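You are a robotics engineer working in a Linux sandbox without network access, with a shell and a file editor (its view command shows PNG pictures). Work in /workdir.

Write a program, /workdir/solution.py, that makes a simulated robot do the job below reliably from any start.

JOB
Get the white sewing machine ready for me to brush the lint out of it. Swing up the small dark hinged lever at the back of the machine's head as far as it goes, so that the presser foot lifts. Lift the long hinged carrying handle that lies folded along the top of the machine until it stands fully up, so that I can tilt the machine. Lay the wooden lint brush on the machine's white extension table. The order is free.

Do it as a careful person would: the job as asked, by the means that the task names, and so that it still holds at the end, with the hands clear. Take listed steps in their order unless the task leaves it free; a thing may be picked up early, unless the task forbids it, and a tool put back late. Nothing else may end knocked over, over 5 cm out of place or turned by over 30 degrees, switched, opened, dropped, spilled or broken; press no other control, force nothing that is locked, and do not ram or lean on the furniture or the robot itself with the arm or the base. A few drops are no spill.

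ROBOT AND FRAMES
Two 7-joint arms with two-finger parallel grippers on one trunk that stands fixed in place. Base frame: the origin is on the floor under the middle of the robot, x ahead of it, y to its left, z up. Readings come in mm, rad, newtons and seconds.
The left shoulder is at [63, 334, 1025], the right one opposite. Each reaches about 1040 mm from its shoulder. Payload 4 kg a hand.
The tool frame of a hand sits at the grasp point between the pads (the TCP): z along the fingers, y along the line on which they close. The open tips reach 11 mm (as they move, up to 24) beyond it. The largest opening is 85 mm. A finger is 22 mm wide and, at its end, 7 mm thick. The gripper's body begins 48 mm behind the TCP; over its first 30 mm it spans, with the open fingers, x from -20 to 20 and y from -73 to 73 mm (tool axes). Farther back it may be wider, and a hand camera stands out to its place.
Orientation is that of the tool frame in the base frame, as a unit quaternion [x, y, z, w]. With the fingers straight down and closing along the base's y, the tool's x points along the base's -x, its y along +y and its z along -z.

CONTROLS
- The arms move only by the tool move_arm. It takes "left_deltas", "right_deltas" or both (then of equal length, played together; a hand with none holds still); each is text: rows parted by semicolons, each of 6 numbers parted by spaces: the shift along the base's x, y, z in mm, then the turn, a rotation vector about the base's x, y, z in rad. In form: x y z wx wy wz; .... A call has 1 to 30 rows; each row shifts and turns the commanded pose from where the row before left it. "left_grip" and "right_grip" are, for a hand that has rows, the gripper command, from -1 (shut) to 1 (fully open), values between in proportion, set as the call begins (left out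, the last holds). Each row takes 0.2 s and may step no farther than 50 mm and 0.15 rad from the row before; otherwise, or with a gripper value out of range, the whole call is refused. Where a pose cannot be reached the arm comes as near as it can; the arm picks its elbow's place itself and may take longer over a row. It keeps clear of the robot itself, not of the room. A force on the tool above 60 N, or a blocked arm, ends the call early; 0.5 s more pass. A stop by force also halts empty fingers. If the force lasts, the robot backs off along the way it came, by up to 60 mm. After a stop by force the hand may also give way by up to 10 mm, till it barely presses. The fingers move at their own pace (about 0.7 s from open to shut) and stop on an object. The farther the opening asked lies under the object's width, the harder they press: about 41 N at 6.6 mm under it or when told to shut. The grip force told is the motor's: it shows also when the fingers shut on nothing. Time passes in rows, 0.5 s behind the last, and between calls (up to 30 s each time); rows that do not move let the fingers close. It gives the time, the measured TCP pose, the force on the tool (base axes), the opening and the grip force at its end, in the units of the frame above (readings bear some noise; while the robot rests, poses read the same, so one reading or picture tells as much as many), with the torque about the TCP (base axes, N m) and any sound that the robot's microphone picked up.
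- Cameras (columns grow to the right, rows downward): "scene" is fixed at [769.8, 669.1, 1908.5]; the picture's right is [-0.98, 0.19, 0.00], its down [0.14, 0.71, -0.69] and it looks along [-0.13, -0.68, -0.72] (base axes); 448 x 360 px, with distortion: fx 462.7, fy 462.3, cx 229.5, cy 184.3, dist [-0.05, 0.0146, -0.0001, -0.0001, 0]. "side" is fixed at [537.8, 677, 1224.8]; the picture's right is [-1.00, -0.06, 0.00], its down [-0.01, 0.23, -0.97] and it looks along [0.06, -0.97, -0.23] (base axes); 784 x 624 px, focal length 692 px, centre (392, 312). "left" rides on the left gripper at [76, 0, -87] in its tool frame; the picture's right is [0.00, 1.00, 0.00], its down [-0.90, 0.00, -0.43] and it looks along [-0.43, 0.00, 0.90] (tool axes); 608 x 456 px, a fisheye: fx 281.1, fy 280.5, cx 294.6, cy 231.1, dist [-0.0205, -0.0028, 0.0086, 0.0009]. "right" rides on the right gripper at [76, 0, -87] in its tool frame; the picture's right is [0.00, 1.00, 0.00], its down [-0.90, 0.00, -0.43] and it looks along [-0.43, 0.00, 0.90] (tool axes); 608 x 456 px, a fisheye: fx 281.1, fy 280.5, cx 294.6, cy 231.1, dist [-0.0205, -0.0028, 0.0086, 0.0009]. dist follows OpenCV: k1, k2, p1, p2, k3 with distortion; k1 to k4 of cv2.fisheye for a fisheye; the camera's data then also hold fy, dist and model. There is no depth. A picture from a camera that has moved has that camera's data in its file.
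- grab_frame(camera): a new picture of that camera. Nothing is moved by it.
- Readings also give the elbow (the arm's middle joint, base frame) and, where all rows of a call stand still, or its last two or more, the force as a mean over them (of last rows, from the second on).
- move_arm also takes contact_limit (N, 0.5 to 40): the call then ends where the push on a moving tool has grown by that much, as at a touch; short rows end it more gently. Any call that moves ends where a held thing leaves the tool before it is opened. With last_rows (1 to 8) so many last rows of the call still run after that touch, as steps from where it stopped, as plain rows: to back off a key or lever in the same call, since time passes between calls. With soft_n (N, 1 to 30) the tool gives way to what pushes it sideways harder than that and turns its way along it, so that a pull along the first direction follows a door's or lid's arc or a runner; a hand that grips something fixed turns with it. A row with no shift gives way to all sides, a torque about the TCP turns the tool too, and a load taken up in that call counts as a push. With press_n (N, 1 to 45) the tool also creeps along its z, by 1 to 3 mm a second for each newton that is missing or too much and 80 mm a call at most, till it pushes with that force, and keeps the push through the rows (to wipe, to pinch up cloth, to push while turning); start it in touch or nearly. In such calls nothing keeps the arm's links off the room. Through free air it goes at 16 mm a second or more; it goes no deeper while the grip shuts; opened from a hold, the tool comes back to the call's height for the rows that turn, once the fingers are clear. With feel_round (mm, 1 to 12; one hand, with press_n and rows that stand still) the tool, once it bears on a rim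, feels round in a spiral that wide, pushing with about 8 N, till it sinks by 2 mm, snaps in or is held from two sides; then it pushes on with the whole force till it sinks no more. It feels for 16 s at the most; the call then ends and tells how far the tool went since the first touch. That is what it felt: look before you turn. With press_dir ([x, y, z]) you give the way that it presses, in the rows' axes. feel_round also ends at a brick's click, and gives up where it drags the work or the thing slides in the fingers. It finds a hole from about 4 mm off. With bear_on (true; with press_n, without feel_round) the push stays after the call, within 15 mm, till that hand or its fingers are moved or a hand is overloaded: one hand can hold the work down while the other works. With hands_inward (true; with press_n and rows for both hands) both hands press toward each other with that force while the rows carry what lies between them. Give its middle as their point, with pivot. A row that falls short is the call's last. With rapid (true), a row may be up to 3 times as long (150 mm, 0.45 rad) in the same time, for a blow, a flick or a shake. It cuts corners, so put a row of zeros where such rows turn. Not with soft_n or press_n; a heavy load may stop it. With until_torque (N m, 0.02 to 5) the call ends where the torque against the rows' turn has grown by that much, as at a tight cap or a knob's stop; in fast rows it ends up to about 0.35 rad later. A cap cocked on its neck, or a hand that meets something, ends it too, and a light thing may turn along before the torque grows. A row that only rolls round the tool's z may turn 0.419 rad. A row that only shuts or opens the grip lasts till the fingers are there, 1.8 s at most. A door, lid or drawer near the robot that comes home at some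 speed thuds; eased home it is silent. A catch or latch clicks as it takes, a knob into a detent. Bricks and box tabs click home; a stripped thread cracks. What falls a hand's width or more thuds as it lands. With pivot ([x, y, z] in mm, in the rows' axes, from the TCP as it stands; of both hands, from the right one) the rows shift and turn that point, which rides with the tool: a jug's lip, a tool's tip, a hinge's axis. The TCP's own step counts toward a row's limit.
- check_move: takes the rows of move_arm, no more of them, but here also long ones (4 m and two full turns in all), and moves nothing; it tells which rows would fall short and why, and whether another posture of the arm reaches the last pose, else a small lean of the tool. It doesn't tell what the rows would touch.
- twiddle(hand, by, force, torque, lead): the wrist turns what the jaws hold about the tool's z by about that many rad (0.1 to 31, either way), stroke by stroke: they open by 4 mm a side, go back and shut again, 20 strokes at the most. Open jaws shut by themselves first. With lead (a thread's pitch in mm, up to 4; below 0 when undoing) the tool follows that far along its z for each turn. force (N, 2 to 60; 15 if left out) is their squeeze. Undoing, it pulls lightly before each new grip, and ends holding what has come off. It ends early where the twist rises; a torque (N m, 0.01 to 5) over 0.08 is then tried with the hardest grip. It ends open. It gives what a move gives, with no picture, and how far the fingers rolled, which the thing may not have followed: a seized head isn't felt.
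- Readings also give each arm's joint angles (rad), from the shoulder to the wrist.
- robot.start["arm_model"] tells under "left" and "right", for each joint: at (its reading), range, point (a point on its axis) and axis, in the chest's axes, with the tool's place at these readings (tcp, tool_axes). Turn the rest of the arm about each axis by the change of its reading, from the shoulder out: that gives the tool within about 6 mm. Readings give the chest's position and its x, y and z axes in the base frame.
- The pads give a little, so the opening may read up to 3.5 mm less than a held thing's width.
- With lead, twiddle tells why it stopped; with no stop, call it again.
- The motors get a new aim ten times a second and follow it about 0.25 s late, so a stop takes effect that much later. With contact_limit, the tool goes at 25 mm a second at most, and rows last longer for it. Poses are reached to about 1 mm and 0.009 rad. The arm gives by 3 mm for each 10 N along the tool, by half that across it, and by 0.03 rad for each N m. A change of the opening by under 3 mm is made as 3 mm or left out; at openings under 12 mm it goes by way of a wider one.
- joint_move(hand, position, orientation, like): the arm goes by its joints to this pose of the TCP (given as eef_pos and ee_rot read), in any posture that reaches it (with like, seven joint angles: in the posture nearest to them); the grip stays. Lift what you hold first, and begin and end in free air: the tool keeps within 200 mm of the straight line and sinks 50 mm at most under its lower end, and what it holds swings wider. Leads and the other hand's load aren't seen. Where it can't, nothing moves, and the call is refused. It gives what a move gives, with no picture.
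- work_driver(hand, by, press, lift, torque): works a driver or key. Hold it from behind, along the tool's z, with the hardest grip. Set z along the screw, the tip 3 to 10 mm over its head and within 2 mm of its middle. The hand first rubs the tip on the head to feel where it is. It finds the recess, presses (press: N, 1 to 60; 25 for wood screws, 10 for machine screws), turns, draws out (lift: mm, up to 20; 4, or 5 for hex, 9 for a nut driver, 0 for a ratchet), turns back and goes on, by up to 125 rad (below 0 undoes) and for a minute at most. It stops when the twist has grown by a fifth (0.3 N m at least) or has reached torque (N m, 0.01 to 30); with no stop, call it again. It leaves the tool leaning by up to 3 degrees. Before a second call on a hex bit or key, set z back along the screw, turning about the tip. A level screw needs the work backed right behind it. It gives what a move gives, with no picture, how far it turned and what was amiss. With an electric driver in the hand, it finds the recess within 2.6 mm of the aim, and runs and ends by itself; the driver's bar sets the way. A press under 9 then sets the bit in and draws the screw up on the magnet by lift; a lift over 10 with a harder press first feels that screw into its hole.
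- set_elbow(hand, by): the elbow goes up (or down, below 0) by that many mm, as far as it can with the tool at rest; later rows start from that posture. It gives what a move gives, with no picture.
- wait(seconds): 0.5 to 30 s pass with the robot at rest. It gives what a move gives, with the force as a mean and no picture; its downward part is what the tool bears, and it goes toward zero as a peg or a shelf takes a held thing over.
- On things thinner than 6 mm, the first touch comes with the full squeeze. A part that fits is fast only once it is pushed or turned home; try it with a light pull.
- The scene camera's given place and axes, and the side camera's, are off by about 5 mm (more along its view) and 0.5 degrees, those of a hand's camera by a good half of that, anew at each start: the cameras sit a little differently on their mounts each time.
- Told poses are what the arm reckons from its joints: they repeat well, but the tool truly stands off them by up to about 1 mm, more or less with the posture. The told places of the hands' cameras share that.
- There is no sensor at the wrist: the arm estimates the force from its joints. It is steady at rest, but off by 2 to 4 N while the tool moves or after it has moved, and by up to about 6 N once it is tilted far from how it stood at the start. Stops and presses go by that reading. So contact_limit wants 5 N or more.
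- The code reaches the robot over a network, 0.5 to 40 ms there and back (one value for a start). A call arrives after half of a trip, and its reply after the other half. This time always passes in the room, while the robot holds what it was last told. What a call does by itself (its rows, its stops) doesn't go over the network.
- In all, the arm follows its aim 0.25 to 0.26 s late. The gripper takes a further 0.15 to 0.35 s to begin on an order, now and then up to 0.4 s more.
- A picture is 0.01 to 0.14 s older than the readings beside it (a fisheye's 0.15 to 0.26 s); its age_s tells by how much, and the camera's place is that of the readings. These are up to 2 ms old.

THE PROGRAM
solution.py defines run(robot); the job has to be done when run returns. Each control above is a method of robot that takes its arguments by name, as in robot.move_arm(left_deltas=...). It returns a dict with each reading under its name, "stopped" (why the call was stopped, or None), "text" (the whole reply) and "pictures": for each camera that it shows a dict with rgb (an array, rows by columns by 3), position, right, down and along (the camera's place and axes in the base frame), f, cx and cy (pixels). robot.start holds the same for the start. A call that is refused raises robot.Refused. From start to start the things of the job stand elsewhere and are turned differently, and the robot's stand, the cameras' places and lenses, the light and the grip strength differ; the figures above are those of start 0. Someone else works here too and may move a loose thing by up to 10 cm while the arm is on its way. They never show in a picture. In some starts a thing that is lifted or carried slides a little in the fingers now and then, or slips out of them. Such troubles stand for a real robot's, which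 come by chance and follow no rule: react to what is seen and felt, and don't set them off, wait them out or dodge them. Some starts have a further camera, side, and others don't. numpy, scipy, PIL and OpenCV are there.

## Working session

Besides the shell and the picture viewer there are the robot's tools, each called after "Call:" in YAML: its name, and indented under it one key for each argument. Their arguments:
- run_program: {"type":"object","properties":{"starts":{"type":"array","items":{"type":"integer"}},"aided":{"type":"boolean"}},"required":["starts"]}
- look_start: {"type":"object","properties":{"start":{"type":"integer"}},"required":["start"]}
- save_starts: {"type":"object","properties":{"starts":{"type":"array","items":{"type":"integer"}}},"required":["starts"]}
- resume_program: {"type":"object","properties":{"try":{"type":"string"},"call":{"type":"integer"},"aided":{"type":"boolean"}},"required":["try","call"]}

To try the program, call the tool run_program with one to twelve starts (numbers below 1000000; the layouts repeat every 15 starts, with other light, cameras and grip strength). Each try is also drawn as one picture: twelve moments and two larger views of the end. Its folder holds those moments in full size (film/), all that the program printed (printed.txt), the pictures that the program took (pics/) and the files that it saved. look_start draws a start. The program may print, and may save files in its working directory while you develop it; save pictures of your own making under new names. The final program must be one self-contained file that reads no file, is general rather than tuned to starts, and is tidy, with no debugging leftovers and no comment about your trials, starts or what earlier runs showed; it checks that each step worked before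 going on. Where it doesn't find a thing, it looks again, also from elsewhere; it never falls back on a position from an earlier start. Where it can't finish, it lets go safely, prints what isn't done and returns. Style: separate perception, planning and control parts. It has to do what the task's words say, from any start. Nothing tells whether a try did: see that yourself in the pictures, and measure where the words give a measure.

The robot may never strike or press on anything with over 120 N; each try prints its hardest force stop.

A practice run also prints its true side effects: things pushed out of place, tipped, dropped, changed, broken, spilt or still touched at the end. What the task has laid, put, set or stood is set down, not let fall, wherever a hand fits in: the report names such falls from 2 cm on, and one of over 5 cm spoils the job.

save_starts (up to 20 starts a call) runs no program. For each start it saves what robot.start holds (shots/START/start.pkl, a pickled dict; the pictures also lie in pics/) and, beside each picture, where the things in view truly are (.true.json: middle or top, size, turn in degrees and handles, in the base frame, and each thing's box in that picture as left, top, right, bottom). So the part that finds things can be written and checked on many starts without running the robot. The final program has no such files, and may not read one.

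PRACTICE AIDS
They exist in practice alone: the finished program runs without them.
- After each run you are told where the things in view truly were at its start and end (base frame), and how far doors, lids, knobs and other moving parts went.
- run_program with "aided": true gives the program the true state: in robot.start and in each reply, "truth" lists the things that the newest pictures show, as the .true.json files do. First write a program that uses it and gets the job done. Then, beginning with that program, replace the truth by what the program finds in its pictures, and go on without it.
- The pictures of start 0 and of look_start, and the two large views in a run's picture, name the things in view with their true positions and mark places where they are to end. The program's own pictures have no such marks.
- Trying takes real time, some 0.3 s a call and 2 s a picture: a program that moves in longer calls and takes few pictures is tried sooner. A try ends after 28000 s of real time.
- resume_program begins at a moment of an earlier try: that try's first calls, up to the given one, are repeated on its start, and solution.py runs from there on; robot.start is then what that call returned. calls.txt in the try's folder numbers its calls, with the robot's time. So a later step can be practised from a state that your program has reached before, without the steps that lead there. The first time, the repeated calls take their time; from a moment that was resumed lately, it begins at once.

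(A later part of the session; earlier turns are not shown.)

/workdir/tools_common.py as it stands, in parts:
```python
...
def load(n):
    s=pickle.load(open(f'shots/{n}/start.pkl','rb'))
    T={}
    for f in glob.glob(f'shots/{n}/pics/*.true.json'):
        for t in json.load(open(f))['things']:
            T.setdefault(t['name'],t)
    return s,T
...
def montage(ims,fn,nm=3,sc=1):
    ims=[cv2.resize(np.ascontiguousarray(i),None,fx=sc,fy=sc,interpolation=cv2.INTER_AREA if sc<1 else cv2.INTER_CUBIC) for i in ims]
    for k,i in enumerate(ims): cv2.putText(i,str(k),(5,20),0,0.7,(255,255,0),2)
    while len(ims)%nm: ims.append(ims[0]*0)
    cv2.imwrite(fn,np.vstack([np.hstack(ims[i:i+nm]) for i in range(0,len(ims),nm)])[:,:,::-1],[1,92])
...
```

Call:
run_program:
  starts: [3,6,10,14]
  aided: true

```text
start 3: the program ran to its end; ended at 208 s after 113 calls; force stops 0; side effects: none; picture: runs/006_start3/film.png
truly, at the start (base frame, mm): presser foot lever middle [594.0, -126.0, 904.0], turned to 0.5 degrees (shut 0.0, open 60.0); carrying handle middle [792.0, -103.0, 1022.0], turned to -0.0 degrees (shut 0.0, open 88.0); lint brush middle [885.0, 67.0, 763.0], turned -55.0 degrees; extension table top top [450.0, -190.0, 830.0], turned 180.0 degrees; start-stop key middle [555.0, -215.0, 1041.0], slid to -0.0 (shut 0.0, open 2.0); foot pressure wheel middle [537.0, -152.0, 993.0], turned to 0.0 degrees (shut 0.0, open 90.0); thread tension knob middle [649.0, -200.0, 1044.0], turned to 60.0 degrees (shut 0.0, open 120.0); presser foot middle [582.0, -177.0, 860.0], slid to 0.1 (shut 0.0, open 9.0)
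truly, at the end (base frame, mm): presser foot lever middle [594.0, -100.0, 940.0], turned to 59.6 degrees (shut 0.0, open 60.0); carrying handle middle [792.0, -148.0, 1069.0], turned to 88.0 degrees (shut 0.0, open 88.0); lint brush middle [436.0, -176.0, 843.0], turned -80.0 degrees; extension table top top [450.0, -190.0, 830.0], turned 180.0 degrees; foot pressure wheel middle [537.0, -152.0, 993.0], turned to 0.0 degrees (shut 0.0, open 90.0); start-stop key middle [555.0, -215.0, 1041.0], slid to -0.0 (shut 0.0, open 2.0); thread tension knob middle [649.0, -200.0, 1044.0], turned to 60.0 degrees (shut 0.0, open 120.0); spool cap middle [793.0, -132.0, 1039.0], turned 90.0 degrees; presser foot middle [582.0, -177.0, 868.0], slid to 8.9 (shut 0.0, open 9.0); reverse key middle [610.0, -248.0, 955.0], slid to -0.0 (shut 0.0, open 2.0); peach thread spool middle [828.0, -132.0, 1038.0], turned 91.0 degrees; presser foot sole middle [582.0, -190.0, 841.0], slid to 2.1 (shut 0.0, open 2.0); speed slider middle [699.0, -254.0, 968.0], slid to 0.0 (shut 0.0, open 80.0); extension table middle [582.0, -191.0, 790.0], turned 180.0 degrees; sewing machine middle [735.0, -170.0, 906.0], turned 180.0 degrees; upper mermaid body piece middle [578.0, -244.0, 831.0], its own corners [[594.0, -182.0, 831.0], [562.0, -182.0, 831.0], [564.0, -301.0, 831.0], [601.0, -288.0, 831.0]], 100% lying open
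truly, parts that move: presser foot lever turns from 0 (shut) to 60 (open) degrees: 0.5 at the start, 0.5 to 60 on the way, 59.6 at the end; carrying handle turns from 0 (shut) to 88 (open) degrees: -0 at the start, -0 to 88 on the way, 88 at the end; start-stop key slides from 0 (shut) to 2 (open) mm: -0 at the start, -0 to -0 on the way, -0 at the end; foot pressure wheel turns from 0 (shut) to 90 (open) degrees: 0 at the start, 0 to 0 on the way, 0 at the end; thread tension knob turns from 0 (shut) to 120 (open) degrees: 60 at the start, 60 to 60 on the way, 60 at the end; presser foot slides from 0 (shut) to 9 (open) mm: 0.1 at the start, 0.1 to 9 on the way, 8.9 at the end; presser foot sole slides from 0 (shut) to 2 (open) mm: 1.8 at the start, 1.8 to 2.1 on the way, 2.1 at the end; bobbin winder spindle turns from 0 (shut) to 360 (open) degrees: 0 at the start, 0 to 0 on the way, 0 at the end
Setback: the brush slipped out of the fingers.

start 6: the program ran to its end; ended at 247 s after 132 calls; force stops 0; side effects: none; picture: runs/006_start6/film.png
truly, at the start (base frame, mm): presser foot lever middle [644.0, -76.0, 904.0], turned to 0.5 degrees (shut 0.0, open 60.0); carrying handle middle [842.0, -53.0, 1022.0], turned to -0.0 degrees (shut 0.0, open 88.0); lint brush middle [819.0, 139.0, 763.0], turned -18.0 degrees; extension table top top [500.0, -140.0, 830.0], turned 180.0 degrees; start-stop key middle [605.0, -165.0, 1041.0], slid to -0.0 (shut 0.0, open 2.0); foot pressure wheel middle [587.0, -102.0, 993.0], turned to 0.0 degrees (shut 0.0, open 90.0); thread tension knob middle [699.0, -150.0, 1044.0], turned to 60.0 degrees (shut 0.0, open 120.0)
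truly, at the end (base frame, mm): presser foot lever middle [644.0, -50.0, 940.0], turned to 59.6 degrees (shut 0.0, open 60.0); carrying handle middle [842.0, -98.0, 1069.0], turned to 88.0 degrees (shut 0.0, open 88.0); lint brush middle [484.0, -127.0, 841.0], turned -81.0 degrees; extension table top top [500.0, -140.0, 830.0], turned 180.0 degrees; foot pressure wheel middle [587.0, -102.0, 993.0], turned to 0.0 degrees (shut 0.0, open 90.0); start-stop key middle [605.0, -165.0, 1041.0], slid to -0.0 (shut 0.0, open 2.0); thread tension knob middle [699.0, -150.0, 1044.0], turned to 60.0 degrees (shut 0.0, open 120.0); spool cap middle [843.0, -82.0, 1039.0], turned 90.0 degrees; presser foot middle [632.0, -127.0, 868.0], slid to 8.9 (shut 0.0, open 9.0); reverse key middle [660.0, -198.0, 955.0], slid to -0.0 (shut 0.0, open 2.0); peach thread spool middle [878.0, -82.0, 1038.0], turned 91.0 degrees; presser foot sole middle [632.0, -140.0, 841.0], slid to 2.1 (shut 0.0, open 2.0); speed slider middle [749.0, -204.0, 968.0], slid to 0.0 (shut 0.0, open 80.0); extension table middle [632.0, -141.0, 790.0], turned 180.0 degrees; sewing machine middle [785.0, -120.0, 906.0], turned 180.0 degrees; upper mermaid body piece middle [628.0, -194.0, 831.0], its own corners [[644.0, -132.0, 831.0], [612.0, -132.0, 831.0], [614.0, -251.0, 831.0], [651.0, -238.0, 831.0]], 100% lying open
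truly, parts that move: presser foot lever turns from 0 (shut) to 60 (open) degrees: 0.5 at the start, 0.5 to 60 on the way, 59.6 at the end; carrying handle turns from 0 (shut) to 88 (open) degrees: -0 at the start, -0 to 88 on the way, 88 at the end; start-stop key slides from 0 (shut) to 2 (open) mm: -0 at the start, -0 to -0 on the way, -0 at the end; foot pressure wheel turns from 0 (shut) to 90 (open) degrees: 0 at the start, 0 to 0 on the way, 0 at the end; thread tension knob turns from 0 (shut) to 120 (open) degrees: 60 at the start, 60 to 60 on the way, 60 at the end; presser foot slides from 0 (shut) to 9 (open) mm: 0.1 at the start, 0.1 to 9 on the way, 8.9 at the end; presser foot sole slides from 0 (shut) to 2 (open) mm: 1.8 at the start, 1.8 to 2.1 on the way, 2.1 at the end; bobbin winder spindle turns from 0 (shut) to 360 (open) degrees: 0 at the start, 0 to 0 on the way, -0 at the end
Setback: the brush slipped out of the fingers.
Setback: the brush slipped out of the fingers.

start 10: the program ran to its end; ended at 233 s after 118 calls; force stops 0; side effects: none; picture: runs/006_start10/film.png
truly, at the start (base frame, mm): presser foot lever middle [694.0, -126.0, 904.0], turned to 0.5 degrees (shut 0.0, open 60.0); carrying handle middle [892.0, -103.0, 1022.0], turned to -0.0 degrees (shut 0.0, open 88.0); lint brush middle [722.0, 51.0, 763.0], turned 45.0 degrees; extension table top top [550.0, -190.0, 830.0], turned 180.0 degrees; start-stop key middle [655.0, -215.0, 1041.0], slid to -0.0 (shut 0.0, open 2.0); foot pressure wheel middle [637.0, -152.0, 993.0], turned to 0.0 degrees (shut 0.0, open 90.0)
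truly, at the end (base frame, mm): presser foot lever middle [694.0, -100.0, 940.0], turned to 59.6 degrees (shut 0.0, open 60.0); carrying handle middle [892.0, -148.0, 1069.0], turned to 88.0 degrees (shut 0.0, open 88.0); lint brush middle [534.0, -175.0, 843.0], turned 34.0 degrees; extension table top top [550.0, -190.0, 830.0], turned 180.0 degrees; foot pressure wheel middle [637.0, -152.0, 993.0], turned to 0.0 degrees (shut 0.0, open 90.0); start-stop key middle [655.0, -215.0, 1041.0], slid to -0.0 (shut 0.0, open 2.0); thread tension knob middle [749.0, -200.0, 1044.0], turned to 60.0 degrees (shut 0.0, open 120.0); spool cap middle [893.0, -132.0, 1039.0], turned 90.0 degrees; presser foot middle [682.0, -177.0, 868.0], slid to 8.9 (shut 0.0, open 9.0); needle bar middle [681.0, -192.0, 880.0], slid to 0.7 (shut 0.0, open 27.0); reverse key middle [710.0, -248.0, 955.0], slid to -0.0 (shut 0.0, open 2.0); peach thread spool middle [928.0, -132.0, 1038.0], turned 91.0 degrees; presser foot sole middle [682.0, -190.0, 841.0], slid to 2.1 (shut 0.0, open 2.0); speed slider middle [799.0, -254.0, 968.0], slid to 0.0 (shut 0.0, open 80.0); extension table middle [682.0, -191.0, 790.0], turned 180.0 degrees; sewing machine middle [835.0, -170.0, 906.0], turned 180.0 degrees
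truly, parts that move: presser foot lever turns from 0 (shut) to 60 (open) degrees: 0.5 at the start, 0.5 to 60 on the way, 59.6 at the end; carrying handle turns from 0 (shut) to 88 (open) degrees: -0 at the start, -0 to 88 on the way, 88 at the end; start-stop key slides from 0 (shut) to 2 (open) mm: -0 at the start, -0 to -0 on the way, -0 at the end; foot pressure wheel turns from 0 (shut) to 90 (open) degrees: 0 at the start, 0 to 0 on the way, 0 at the end; thread tension knob turns from 0 (shut) to 120 (open) degrees: 60 at the start, 60 to 60 on the way, 60 at the end; needle bar slides from 0 (shut) to 27 (open) mm: 0 at the start, 0 to 0.7 on the way, 0.7 at the end; presser foot slides from 0 (shut) to 9 (open) mm: 0.1 at the start, 0.1 to 9 on the way, 8.9 at the end; presser foot sole slides from 0 (shut) to 2 (open) mm: 1.8 at the start, 1.8 to 2.1 on the way, 2.1 at the end
Setback: the brush slipped out of the fingers.

start 14: the program ran to its end; ended at 202 s after 99 calls; force stops 0; side effects: none; picture: runs/006_start14/film.png
truly, at the start (base frame, mm): presser foot lever middle [544.0, -276.0, 904.0], turned to 0.5 degrees (shut 0.0, open 60.0); carrying handle middle [742.0, -253.0, 1022.0], turned to -0.0 degrees (shut 0.0, open 88.0); lint brush middle [768.0, -111.0, 763.0], turned 93.0 degrees; extension table top top [400.0, -340.0, 830.0], turned 180.0 degrees; start-stop key middle [505.0, -365.0, 1041.0], slid to -0.0 (shut 0.0, open 2.0); foot pressure wheel middle [487.0, -302.0, 993.0], turned to 0.0 degrees (shut 0.0, open 90.0); thread tension knob middle [599.0, -350.0, 1044.0], turned to 60.0 degrees (shut 0.0, open 120.0); spool cap middle [743.0, -282.0, 1039.0], turned 90.0 degrees; presser foot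 middle [532.0, -327.0, 860.0], slid to 0.1 (shut 0.0, open 9.0); peach thread spool middle [778.0, -282.0, 1038.0], turned 91.0 degrees; extension table middle [532.0, -341.0, 790.0], turned 180.0 degrees; presser foot sole middle [532.0, -340.0, 832.0], slid to 1.8 (shut 0.0, open 2.0); upper mermaid body piece middle [528.0, -394.0, 831.0], its own corners [[544.0, -332.0, 831.0], [512.0, -332.0, 831.0], [514.0, -451.0, 831.0], [551.0, -438.0, 831.0]], 100% lying open
truly, at the end (base frame, mm): presser foot lever middle [544.0, -250.0, 940.0], turned to 59.6 degrees (shut 0.0, open 60.0); carrying handle middle [742.0, -298.0, 1069.0], turned to 88.0 degrees (shut 0.0, open 88.0); lint brush middle [386.0, -326.0, 843.0], turned 86.0 degrees; extension table top top [400.0, -340.0, 830.0], turned 180.0 degrees; foot pressure wheel middle [487.0, -302.0, 993.0], turned to 0.0 degrees (shut 0.0, open 90.0); start-stop key middle [505.0, -365.0, 1041.0], slid to -0.0 (shut 0.0, open 2.0); thread tension knob middle [599.0, -350.0, 1044.0], turned to 60.0 degrees (shut 0.0, open 120.0); spool cap middle [743.0, -282.0, 1039.0], turned 90.0 degrees; presser foot middle [532.0, -327.0, 868.0], slid to 8.9 (shut 0.0, open 9.0); needle bar middle [531.0, -342.0, 880.0], slid to 0.7 (shut 0.0, open 27.0); peach thread spool middle [778.0, -282.0, 1038.0], turned 91.0 degrees; presser foot sole middle [532.0, -340.0, 841.0], slid to 2.1 (shut 0.0, open 2.0); speed slider middle [649.0, -404.0, 968.0], slid to 0.0 (shut 0.0, open 80.0); extension table middle [532.0, -341.0, 790.0], turned 180.0 degrees; sewing machine middle [685.0, -320.0, 906.0], turned 180.0 degrees; upper mermaid body piece middle [528.0, -394.0, 831.0], its own corners [[544.0, -332.0, 831.0], [512.0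, -332.0, 831.0], [514.0, -451.0, 831.0], [551.0, -438.0, 831.0]], 100% lying open
truly, parts that move: presser foot lever turns from 0 (shut) to 60 (open) degrees: 0.5 at the start, 0.5 to 60 on the way, 59.6 at the end; carrying handle turns from 0 (shut) to 88 (open) degrees: -0 at the start, -0 to 88 on the way, 88 at the end; start-stop key slides from 0 (shut) to 2 (open) mm: -0 at the start, -0 to -0 on the way, -0 at the end; foot pressure wheel turns from 0 (shut) to 90 (open) degrees: 0 at the start, 0 to 0 on the way, 0 at the end; thread tension knob turns from 0 (shut) to 120 (open) degrees: 60 at the start, 60 to 60 on the way, 60 at the end; presser foot slides from 0 (shut) to 9 (open) mm: 0.1 at the start, 0.1 to 9 on the way, 8.9 at the end; presser foot sole slides from 0 (shut) to 2 (open) mm: 1.8 at the start, 1.8 to 2.1 on the way, 2.1 at the end; bobbin winder spindle turns from 0 (shut) to 360 (open) degrees: 0 at the start, 0 to 0 on the way, 0 at the end
```

```bash
cd /workdir && for n in 3 6 10; do echo == $n; grep -E "deliver|set_down|grip/pick|REFUSED|peak" runs/006_start$n/log.txt | grep -v draw_off | sed 's#/lay_brush##; s#/<module>##; s#the force on the tool changed.*#force#' | cut -c1-190; done; grep -E "ease/swing" runs/006_start*/log.txt | sed 's#the force on the tool changed.*#force#; s#move/ease/swing_up/##; s#runs/006_##' | cut -c1-150; grep -c REFUSED runs/006*/log.txt
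```

```text
== 3
70 131.0 left _call/grip/pick_brush [877.2, 77.2, 779.9] F [-1.0, -0.7, -0.7] w 22.1   
71 132.7 left _call/move/deliver_brush [877.8, 76.9, 814.8] F [0.7, -1.6, -2.6] w 22.1   
72 139.2 left _call/move/deliver_brush [464.4, 53.8, 814.3] F [-0.7, -0.8, 1.3] w 22.1   
73 140.3 left _call/move/deliver_brush [436.7, 51.5, 814.6] F [2.6, 0.3, 0.2] w 0.0   stopped in row 2 (left hand): the held thing left the tool; the commanded pose is now the measured one
86 160.7 left _call/grip/pick_brush [440.2, 43.3, 781.2] F [-1.5, -1.2, 0.6] w 22.1   
87 162.4 left _call/move/deliver_brush [441.2, 43.1, 816.8] F [-3.2, -0.3, -1.5] w 22.1   
88 163.5 left _call/move/deliver_brush [434.1, 51.3, 816.4] F [-2.1, -0.2, -1.3] w 22.1   
89 165.6 left _call/move/deliver_brush [435.7, 50.7, 891.3] F [-0.3, 0.5, -1.2] w 22.1   
90 172.2 left _call/move/deliver_brush [435.0, -99.1, 881.7] F [-1.2, 0.3, 1.9] w 22.1   
91 175.8 left _call/move/deliver_brush [434.8, -174.2, 877.6] F [-0.9, 2.1, -0.1] w 22.1   
92 181.9 left _call/move/ease/set_down/deliver_brush/lay_br [435.4, -174.0, 861.2] F [-1.5, 1.2, 1.2] w 22.1   stopped in row 28 (left hand): force
93 184.4 left _call/move/ease/set_down/deliver_brush/lay_br [435.1, -173.8, 861.2] F [-1.9, 0.7, 1.6] w 22.1   stopped in row 10 (left hand): force
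94 185.5 left _call/grip/set_down/deliver_brush [435.1, -173.6, 861.1] F [-3.7, -0.1, 0.3] w 50.4   
peak 7.3
== 6
73 145.6 left _call/grip/pick_brush [812.2, 140.6, 782.0] F [-0.7, 0.1, 0.9] w 22.0   
74 147.3 left _call/move/deliver_brush [812.5, 140.6, 817.0] F [-1.2, -0.7, 0.0] w 22.0   
75 149.6 left _call/move/deliver_brush [684.6, 125.8, 817.4] F [-1.5, -1.5, 1.3] w 0.0   stopped in row 10 (left hand): the held thing left the tool; the commanded pose is now the measured o
88 169.4 left _call/grip/pick_brush [741.7, 155.4, 778.6] F [-0.8, -2.0, 0.6] w 26.0   
89 171.2 left _call/move/deliver_brush [741.0, 156.4, 814.9] F [-1.1, 0.0, -0.9] w 26.0   
90 175.5 left _call/move/deliver_brush [484.8, 100.8, 814.4] F [-0.6, -1.4, 1.5] w 26.0   
91 177.7 left _call/move/deliver_brush [484.4, 101.6, 890.8] F [-0.7, -0.5, 0.1] w 26.0   
92 179.0 left _call/move/deliver_brush [484.4, 78.8, 890.1] F [-0.7, -0.6, 0.1] w 0.0  thud stopped in row 5 (left hand): the held thing left the tool; the commanded pose is now the measured
105 198.2 left _call/grip/pick_brush [480.7, 89.1, 779.1] F [-0.3, -0.3, 0.7] w 26.0   
106 199.9 left _call/move/deliver_brush [480.5, 89.5, 814.6] F [0.2, -0.9, 0.5] w 26.0   
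107 201.4 left _call/move/deliver_brush [485.2, 100.5, 813.3] F [-0.4, -1.1, 0.8] w 26.0   
108 203.6 left _call/move/deliver_brush [483.9, 101.8, 891.7] F [0.1, -1.1, -0.1] w 26.0   
109 210.1 left _call/move/deliver_brush [484.3, -49.1, 883.0] F [-0.2, 0.2, 0.7] w 26.0   
110 213.7 left _call/move/deliver_brush [484.4, -123.3, 877.5] F [-0.7, -0.4, -0.2] w 26.0   
111 220.4 left _call/move/ease/set_down/deliver_brush/lay_br [484.7, -123.7, 858.9] F [-2.0, -0.4, 1.8] w 26.0   stopped in row 30 (left hand): force
112 223.1 left _call/move/ease/set_down/deliver_brush/lay_br [484.6, -123.2, 858.9] F [-2.1, -1.1, 1.8] w 26.0   stopped in row 10 (left hand): force
113 224.4 left _call/grip/set_down/deliver_brush [483.8, -123.9, 858.7] F [-1.2, -1.0, 1.2] w 49.6   
peak 5.0
== 10
77 162.6 right _call/grip/pick_brush [717.1, 46.3, 781.6] F [1.9, -1.5, 1.2] w 21.9   
78 164.4 right _call/move/deliver_brush [718.2, 46.0, 817.0] F [1.8, -0.2, 1.1] w 0.0   stopped in row 6 (right hand): the held thing left the tool; the commanded pose is now the measured on
91 182.5 right _call/grip/pick_brush [713.8, 46.0, 781.5] F [2.4, -1.3, 0.1] w 21.9   
92 184.2 right _call/move/deliver_brush [714.8, 45.2, 817.0] F [2.0, -1.8, 0.3] w 21.9   
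93 187.5 right _call/move/deliver_brush [530.1, 50.6, 817.3] F [1.2, -2.0, 0.1] w 21.9   
94 189.6 right _call/move/deliver_brush [529.4, 51.7, 891.6] F [1.7, -1.9, -0.4] w 21.9   
95 196.1 right _call/move/deliver_brush [529.2, -95.4, 885.5] F [1.3, -1.1, -0.3] w 21.9   
96 200.0 right _call/move/deliver_brush [529.2, -178.7, 881.8] F [1.5, -0.8, -0.9] w 21.9   
97 205.5 right _call/move/ease/set_down/deliver_brush/lay_br [528.9, -178.6, 866.8] F [2.4, -1.1, -0.1] w 21.9   stopped in row 25 (right hand): force
98 207.3 right _call/move/ease/set_down/deliver_brush/lay_br [529.0, -178.6, 866.8] F [2.6, -1.1, -0.1] w 21.9   stopped in row 6 (right hand): force
99 208.6 right _call/grip/set_down/deliver_brush [528.9, -178.7, 866.7] F [2.8, -0.5, -0.7] w 50.1   
peak 6.4
start10/log.txt:40 82.7 left _call/raise_lever [721.7, -46.8, 934.6] F [-3.0, 0.4, -4.7] w 85.2   stopped in row 16 (left hand): force
start10/log.txt:41 84.4 left _call/raise_lever [721.7, -46.8, 934.8] F [-3.6, 0.6, -5.2] w 85.2   stopped in row 6 (left hand): force
start10/log.txt:57 126.6 right _call/raise_handle [821.4, -162.3, 1087.3] F [1.2, 1.0, 1.2] w 46.5   stopped in row 19 (right hand): force
start10/log.txt:58 128.9 right _call/raise_handle [821.4, -162.8, 1086.6] F [1.4, 1.5, 2.3] w 46.5   stopped in row 9 (right hand): force
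start14/log.txt:36 69.6 left _call/raise_lever [571.2, -197.1, 934.6] F [-0.7, -1.5, 0.1] w 85.3   stopped in row 16 (left hand): force
start14/log.txt:37 71.4 left _call/raise_lever [571.3, -197.3, 934.7] F [-1.3, -1.7, -1.6] w 85.3   stopped in row 6 (left hand): force
start14/log.txt:52 110.0 right _call/raise_handle [672.3, -311.4, 1087.5] F [-0.4, 1.9, 0.2] w 46.4   stopped in row 17 (right hand): force
start14/log.txt:53 112.1 right _call/raise_handle [672.2, -312.1, 1087.2] F [-0.2, 2.1, 0.2] w 46.4   stopped in row 8 (right hand): force
start3/log.txt:36 67.4 left _call/raise_lever [621.4, -47.6, 934.3] F [0.4, -1.6, -6.1] w 85.1   stopped in row 14 (left hand): force
start3/log.txt:37 69.2 left _call/raise_lever [620.9, -47.1, 934.8] F [-0.7, -2.2, -6.9] w 85.1   stopped in row 6 (left hand): force
start3/log.txt:50 98.8 left _call/raise_handle [721.7, -154.3, 1088.6] F [-2.1, 2.7, -3.6] w 46.4   stopped in row 4 (left hand): force
start3/log.txt:51 100.4 left _call/raise_handle [721.9, -157.1, 1087.5] F [0.3, 2.5, -1.9] w 46.4   stopped in row 6 (left hand): force
start3/log.txt:52 103.3 left _call/raise_handle [722.3, -161.9, 1087.3] F [-0.7, 2.4, -2.7] w 46.4   stopped in row 12 (left hand): force
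start3/log.txt:53 104.6 left _call/raise_handle [722.2, -162.1, 1087.1] F [-0.6, 2.9, -2.3] w 46.4   stopped in row 4 (left hand): force
start6/log.txt:39 77.6 left _call/raise_lever [671.7, 3.1, 935.3] F [-2.9, -0.8, -2.4] w 85.3   stopped in row 16 (left hand): force
start6/log.txt:40 79.2 left _call/raise_lever [671.7, 3.1, 935.4] F [-3.6, -1.2, -3.3] w 85.3   stopped in row 6 (left hand): force
start6/log.txt:54 112.4 left _call/raise_handle [772.5, -110.8, 1088.0] F [-0.9, 2.6, 2.8] w 46.3   stopped in row 14 (left hand): force
start6/log.txt:55 114.5 left _call/raise_handle [772.5, -111.4, 1086.9] F [-1.0, 0.9, 1.8] w 46.3   stopped in row 8 (left hand): force
runs/006_start10/log.txt:0
runs/006_start14/log.txt:0
runs/006_start3/log.txt:0
runs/006_start6/log.txt:0
```

```bash
cd /workdir && cat > dev/t6.py <<'EOF'
import sys; sys.path[:0]=['.']
from tools_common import *
S=pickle.load(open('runs/006_start6/shots.pkl','rb'))
print([(i,s['cam'][0],s['who'][5:22],s['truth']['lint brush']['centre'],s['truth']['lint brush'].get('tilt')) for i,s in enumerate(S) if i>10])
montage([S[i]['rgb'] for i in (3,4,7,11,12,15,16,19,20)],'v/a.jpg',3,.8)
EOF
python dev/t6.py
```

```text
[(11, 'l', 'views_from/survey', [819.0, 139.0, 763.0], 0), (12, 'l', 'first_found/spot_', [819.0, 139.0, 763.0], 0), (13, 'l', 'first_found/spot_', [819.0, 139.0, 763.0], 0), (14, 'l', 'pick_brush/lay_br', [819.0, 139.0, 763.0], 0), (15, 'l', 'first_found/spot_', [743.0, 155.0, 761.0], 90), (16, 'l', 'first_found/spot_', [743.0, 155.0, 761.0], 90), (17, 'l', 'pick_brush/lay_br', [743.0, 155.0, 761.0], 90), (18, 'l', 'first_found/spot_', [482.0, 87.0, 761.0], 90), (19, 'l', 'first_found/spot_', [482.0, 87.0, 761.0], 90), (20, 'l', 'pick_brush/lay_br', [482.0, 87.0, 761.0], 90), (21, 'l', 'first_found/spot_',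 [484.0, -127.0, 841.0], 90), (22, 'l', 'views_from/_tour/', [484.0, -127.0, 841.0], 90), (23, 'l', 'views_from/_tour/', [484.0, -127.0, 841.0], 90), (24, 'l', 'views_from/survey', [484.0, -127.0, 841.0], 90), (25, 'l', 'first_found/spot_', [484.0, -127.0, 841.0], 90), (26, 's', '_r/<module>/_run_', [484.0, -127.0, 841.0], 90), (27, 's', '_r/<module>/_run_', [484.0, -127.0, 841.0], 90)]
```

View /workdir/v/a.jpg

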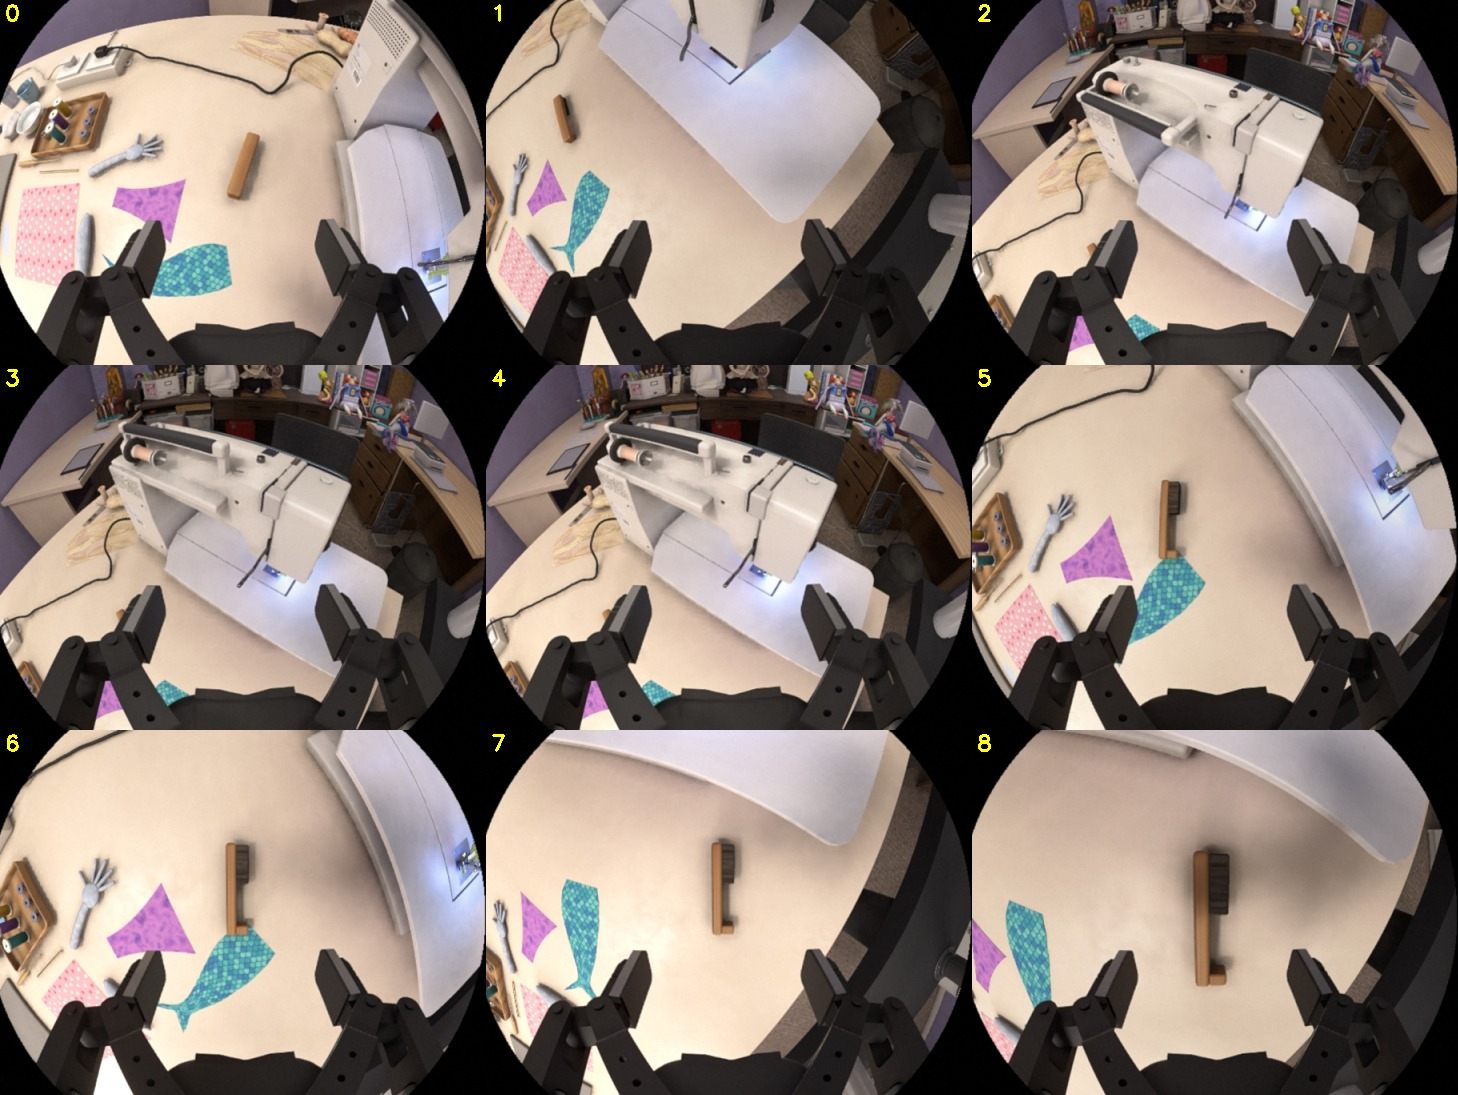

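```bash
cd /workdir && cat > dev/t6.py <<'EOF'
import sys; sys.path[:0]=['.']
from tools_common import *
S=pickle.load(open('runs/006_start14/shots.pkl','rb'))
print([(i,s['cam'][0],s['who'][5:22]) for i,s in enumerate(S)])
ims=[S[i]['rgb'][40:240,130:450] for i in (7,0,11,16,17,2)]
montage(ims,'v/a.jpg',2,2.6)
EOF
python dev/t6.py
```

```text
[(0, 's', 'spot_machine/loca'), (1, 'l', 'views_from/_tour/'), (2, 'l', 'views_from/_tour/'), (3, 'l', 'views_from/_l/<mo'), (4, 'l', 'views_from/_l/<mo'), (5, 'l', 'views_from/_l/<mo'), (6, 'l', 'views_from/_l/<mo'), (7, 'l', 'views_from/survey'), (8, 'l', 'swing_up/raise_le'), (9, 'l', 'views_from/survey'), (10, 'r', 'swing_up/raise_ha'), (11, 'r', 'views_from/survey'), (12, 'r', 'first_found/spot_'), (13, 'l', 'first_found/spot_'), (14, 'l', 'pick_brush/lay_br'), (15, 'l', 'first_found/spot_'), (16, 'l', 'views_from/_tour/'), (17, 'l', 'views_from/_tour/'), (18, 'l', 'views_from/survey'), (19, 'l', 'first_found/spot_'), (20, 's', '_r/<module>/_run_'), (21, 's', '_r/<module>/_run_')]Traceback (most recent call last):
  File "/workdir/dev/t6.py", line 6, in <module>
    montage(ims,'v/a.jpg',2,2.6)
    ~~~~~~~^^^^^^^^^^^^^^^^^^^^^
  File "/workdir/tools_common.py", line 28, in montage
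    cv2.imwrite(fn,np.vstack([np.hstack(ims[i:i+nm]) for i in range(0,len(ims),nm)])[:,:,::-1],[1,92])
                   ~~~~~~~~~^^^^^^^^^^^^^^^^^^^^^^^^^^^^^^^^^^^^^^^^^^^^^^^^^^^^^^^^
    return _nx.concatenate(arrs, 0, dtype=dtype, casting=casting)
           ~~~~~~~~~~~~~~~^^^^^^^^^^^^^^^^^^^^^^^^^^^^^^^^^^^^^^^
ValueError: all the input array dimensions except for the concatenation axis must match exactly, but along dimension 1, the array at index 0 has size 1659 and the array at index 1 has size 1664
```

View /workdir/v/a.jpg

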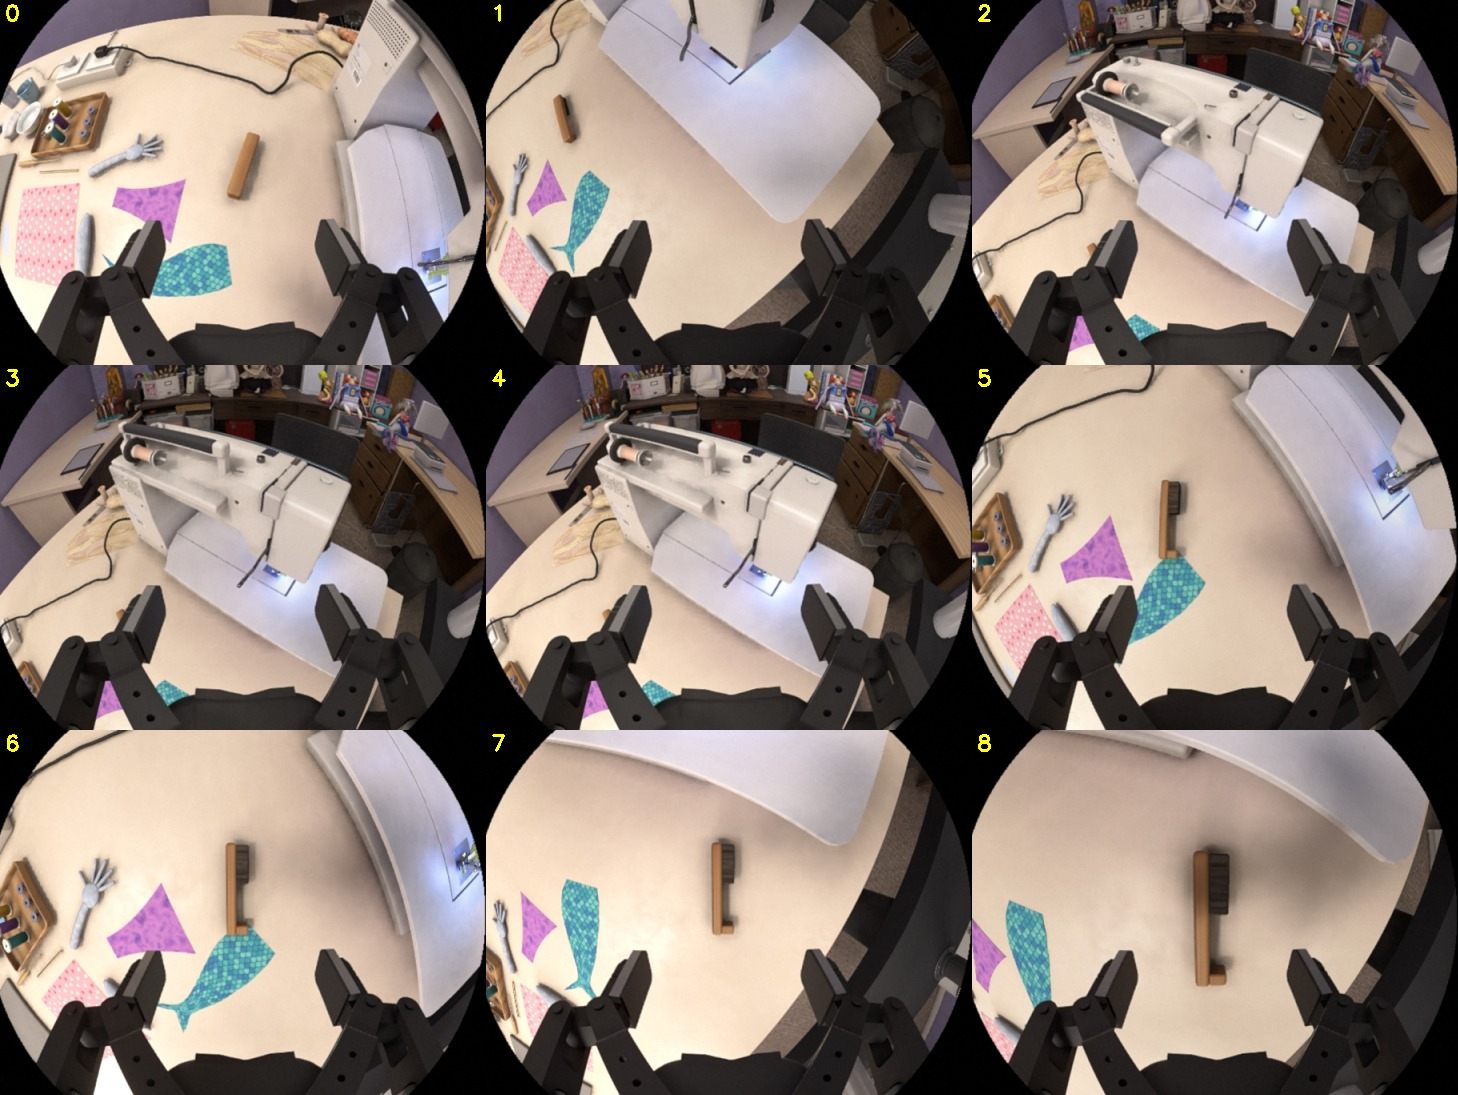

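```bash
cd /workdir && sed -i 's/(7,0,11,16,17,2)/(7,1,11,16)/; /^print/d' dev/t6.py && python dev/t6.py
```

```text
(no output)
```

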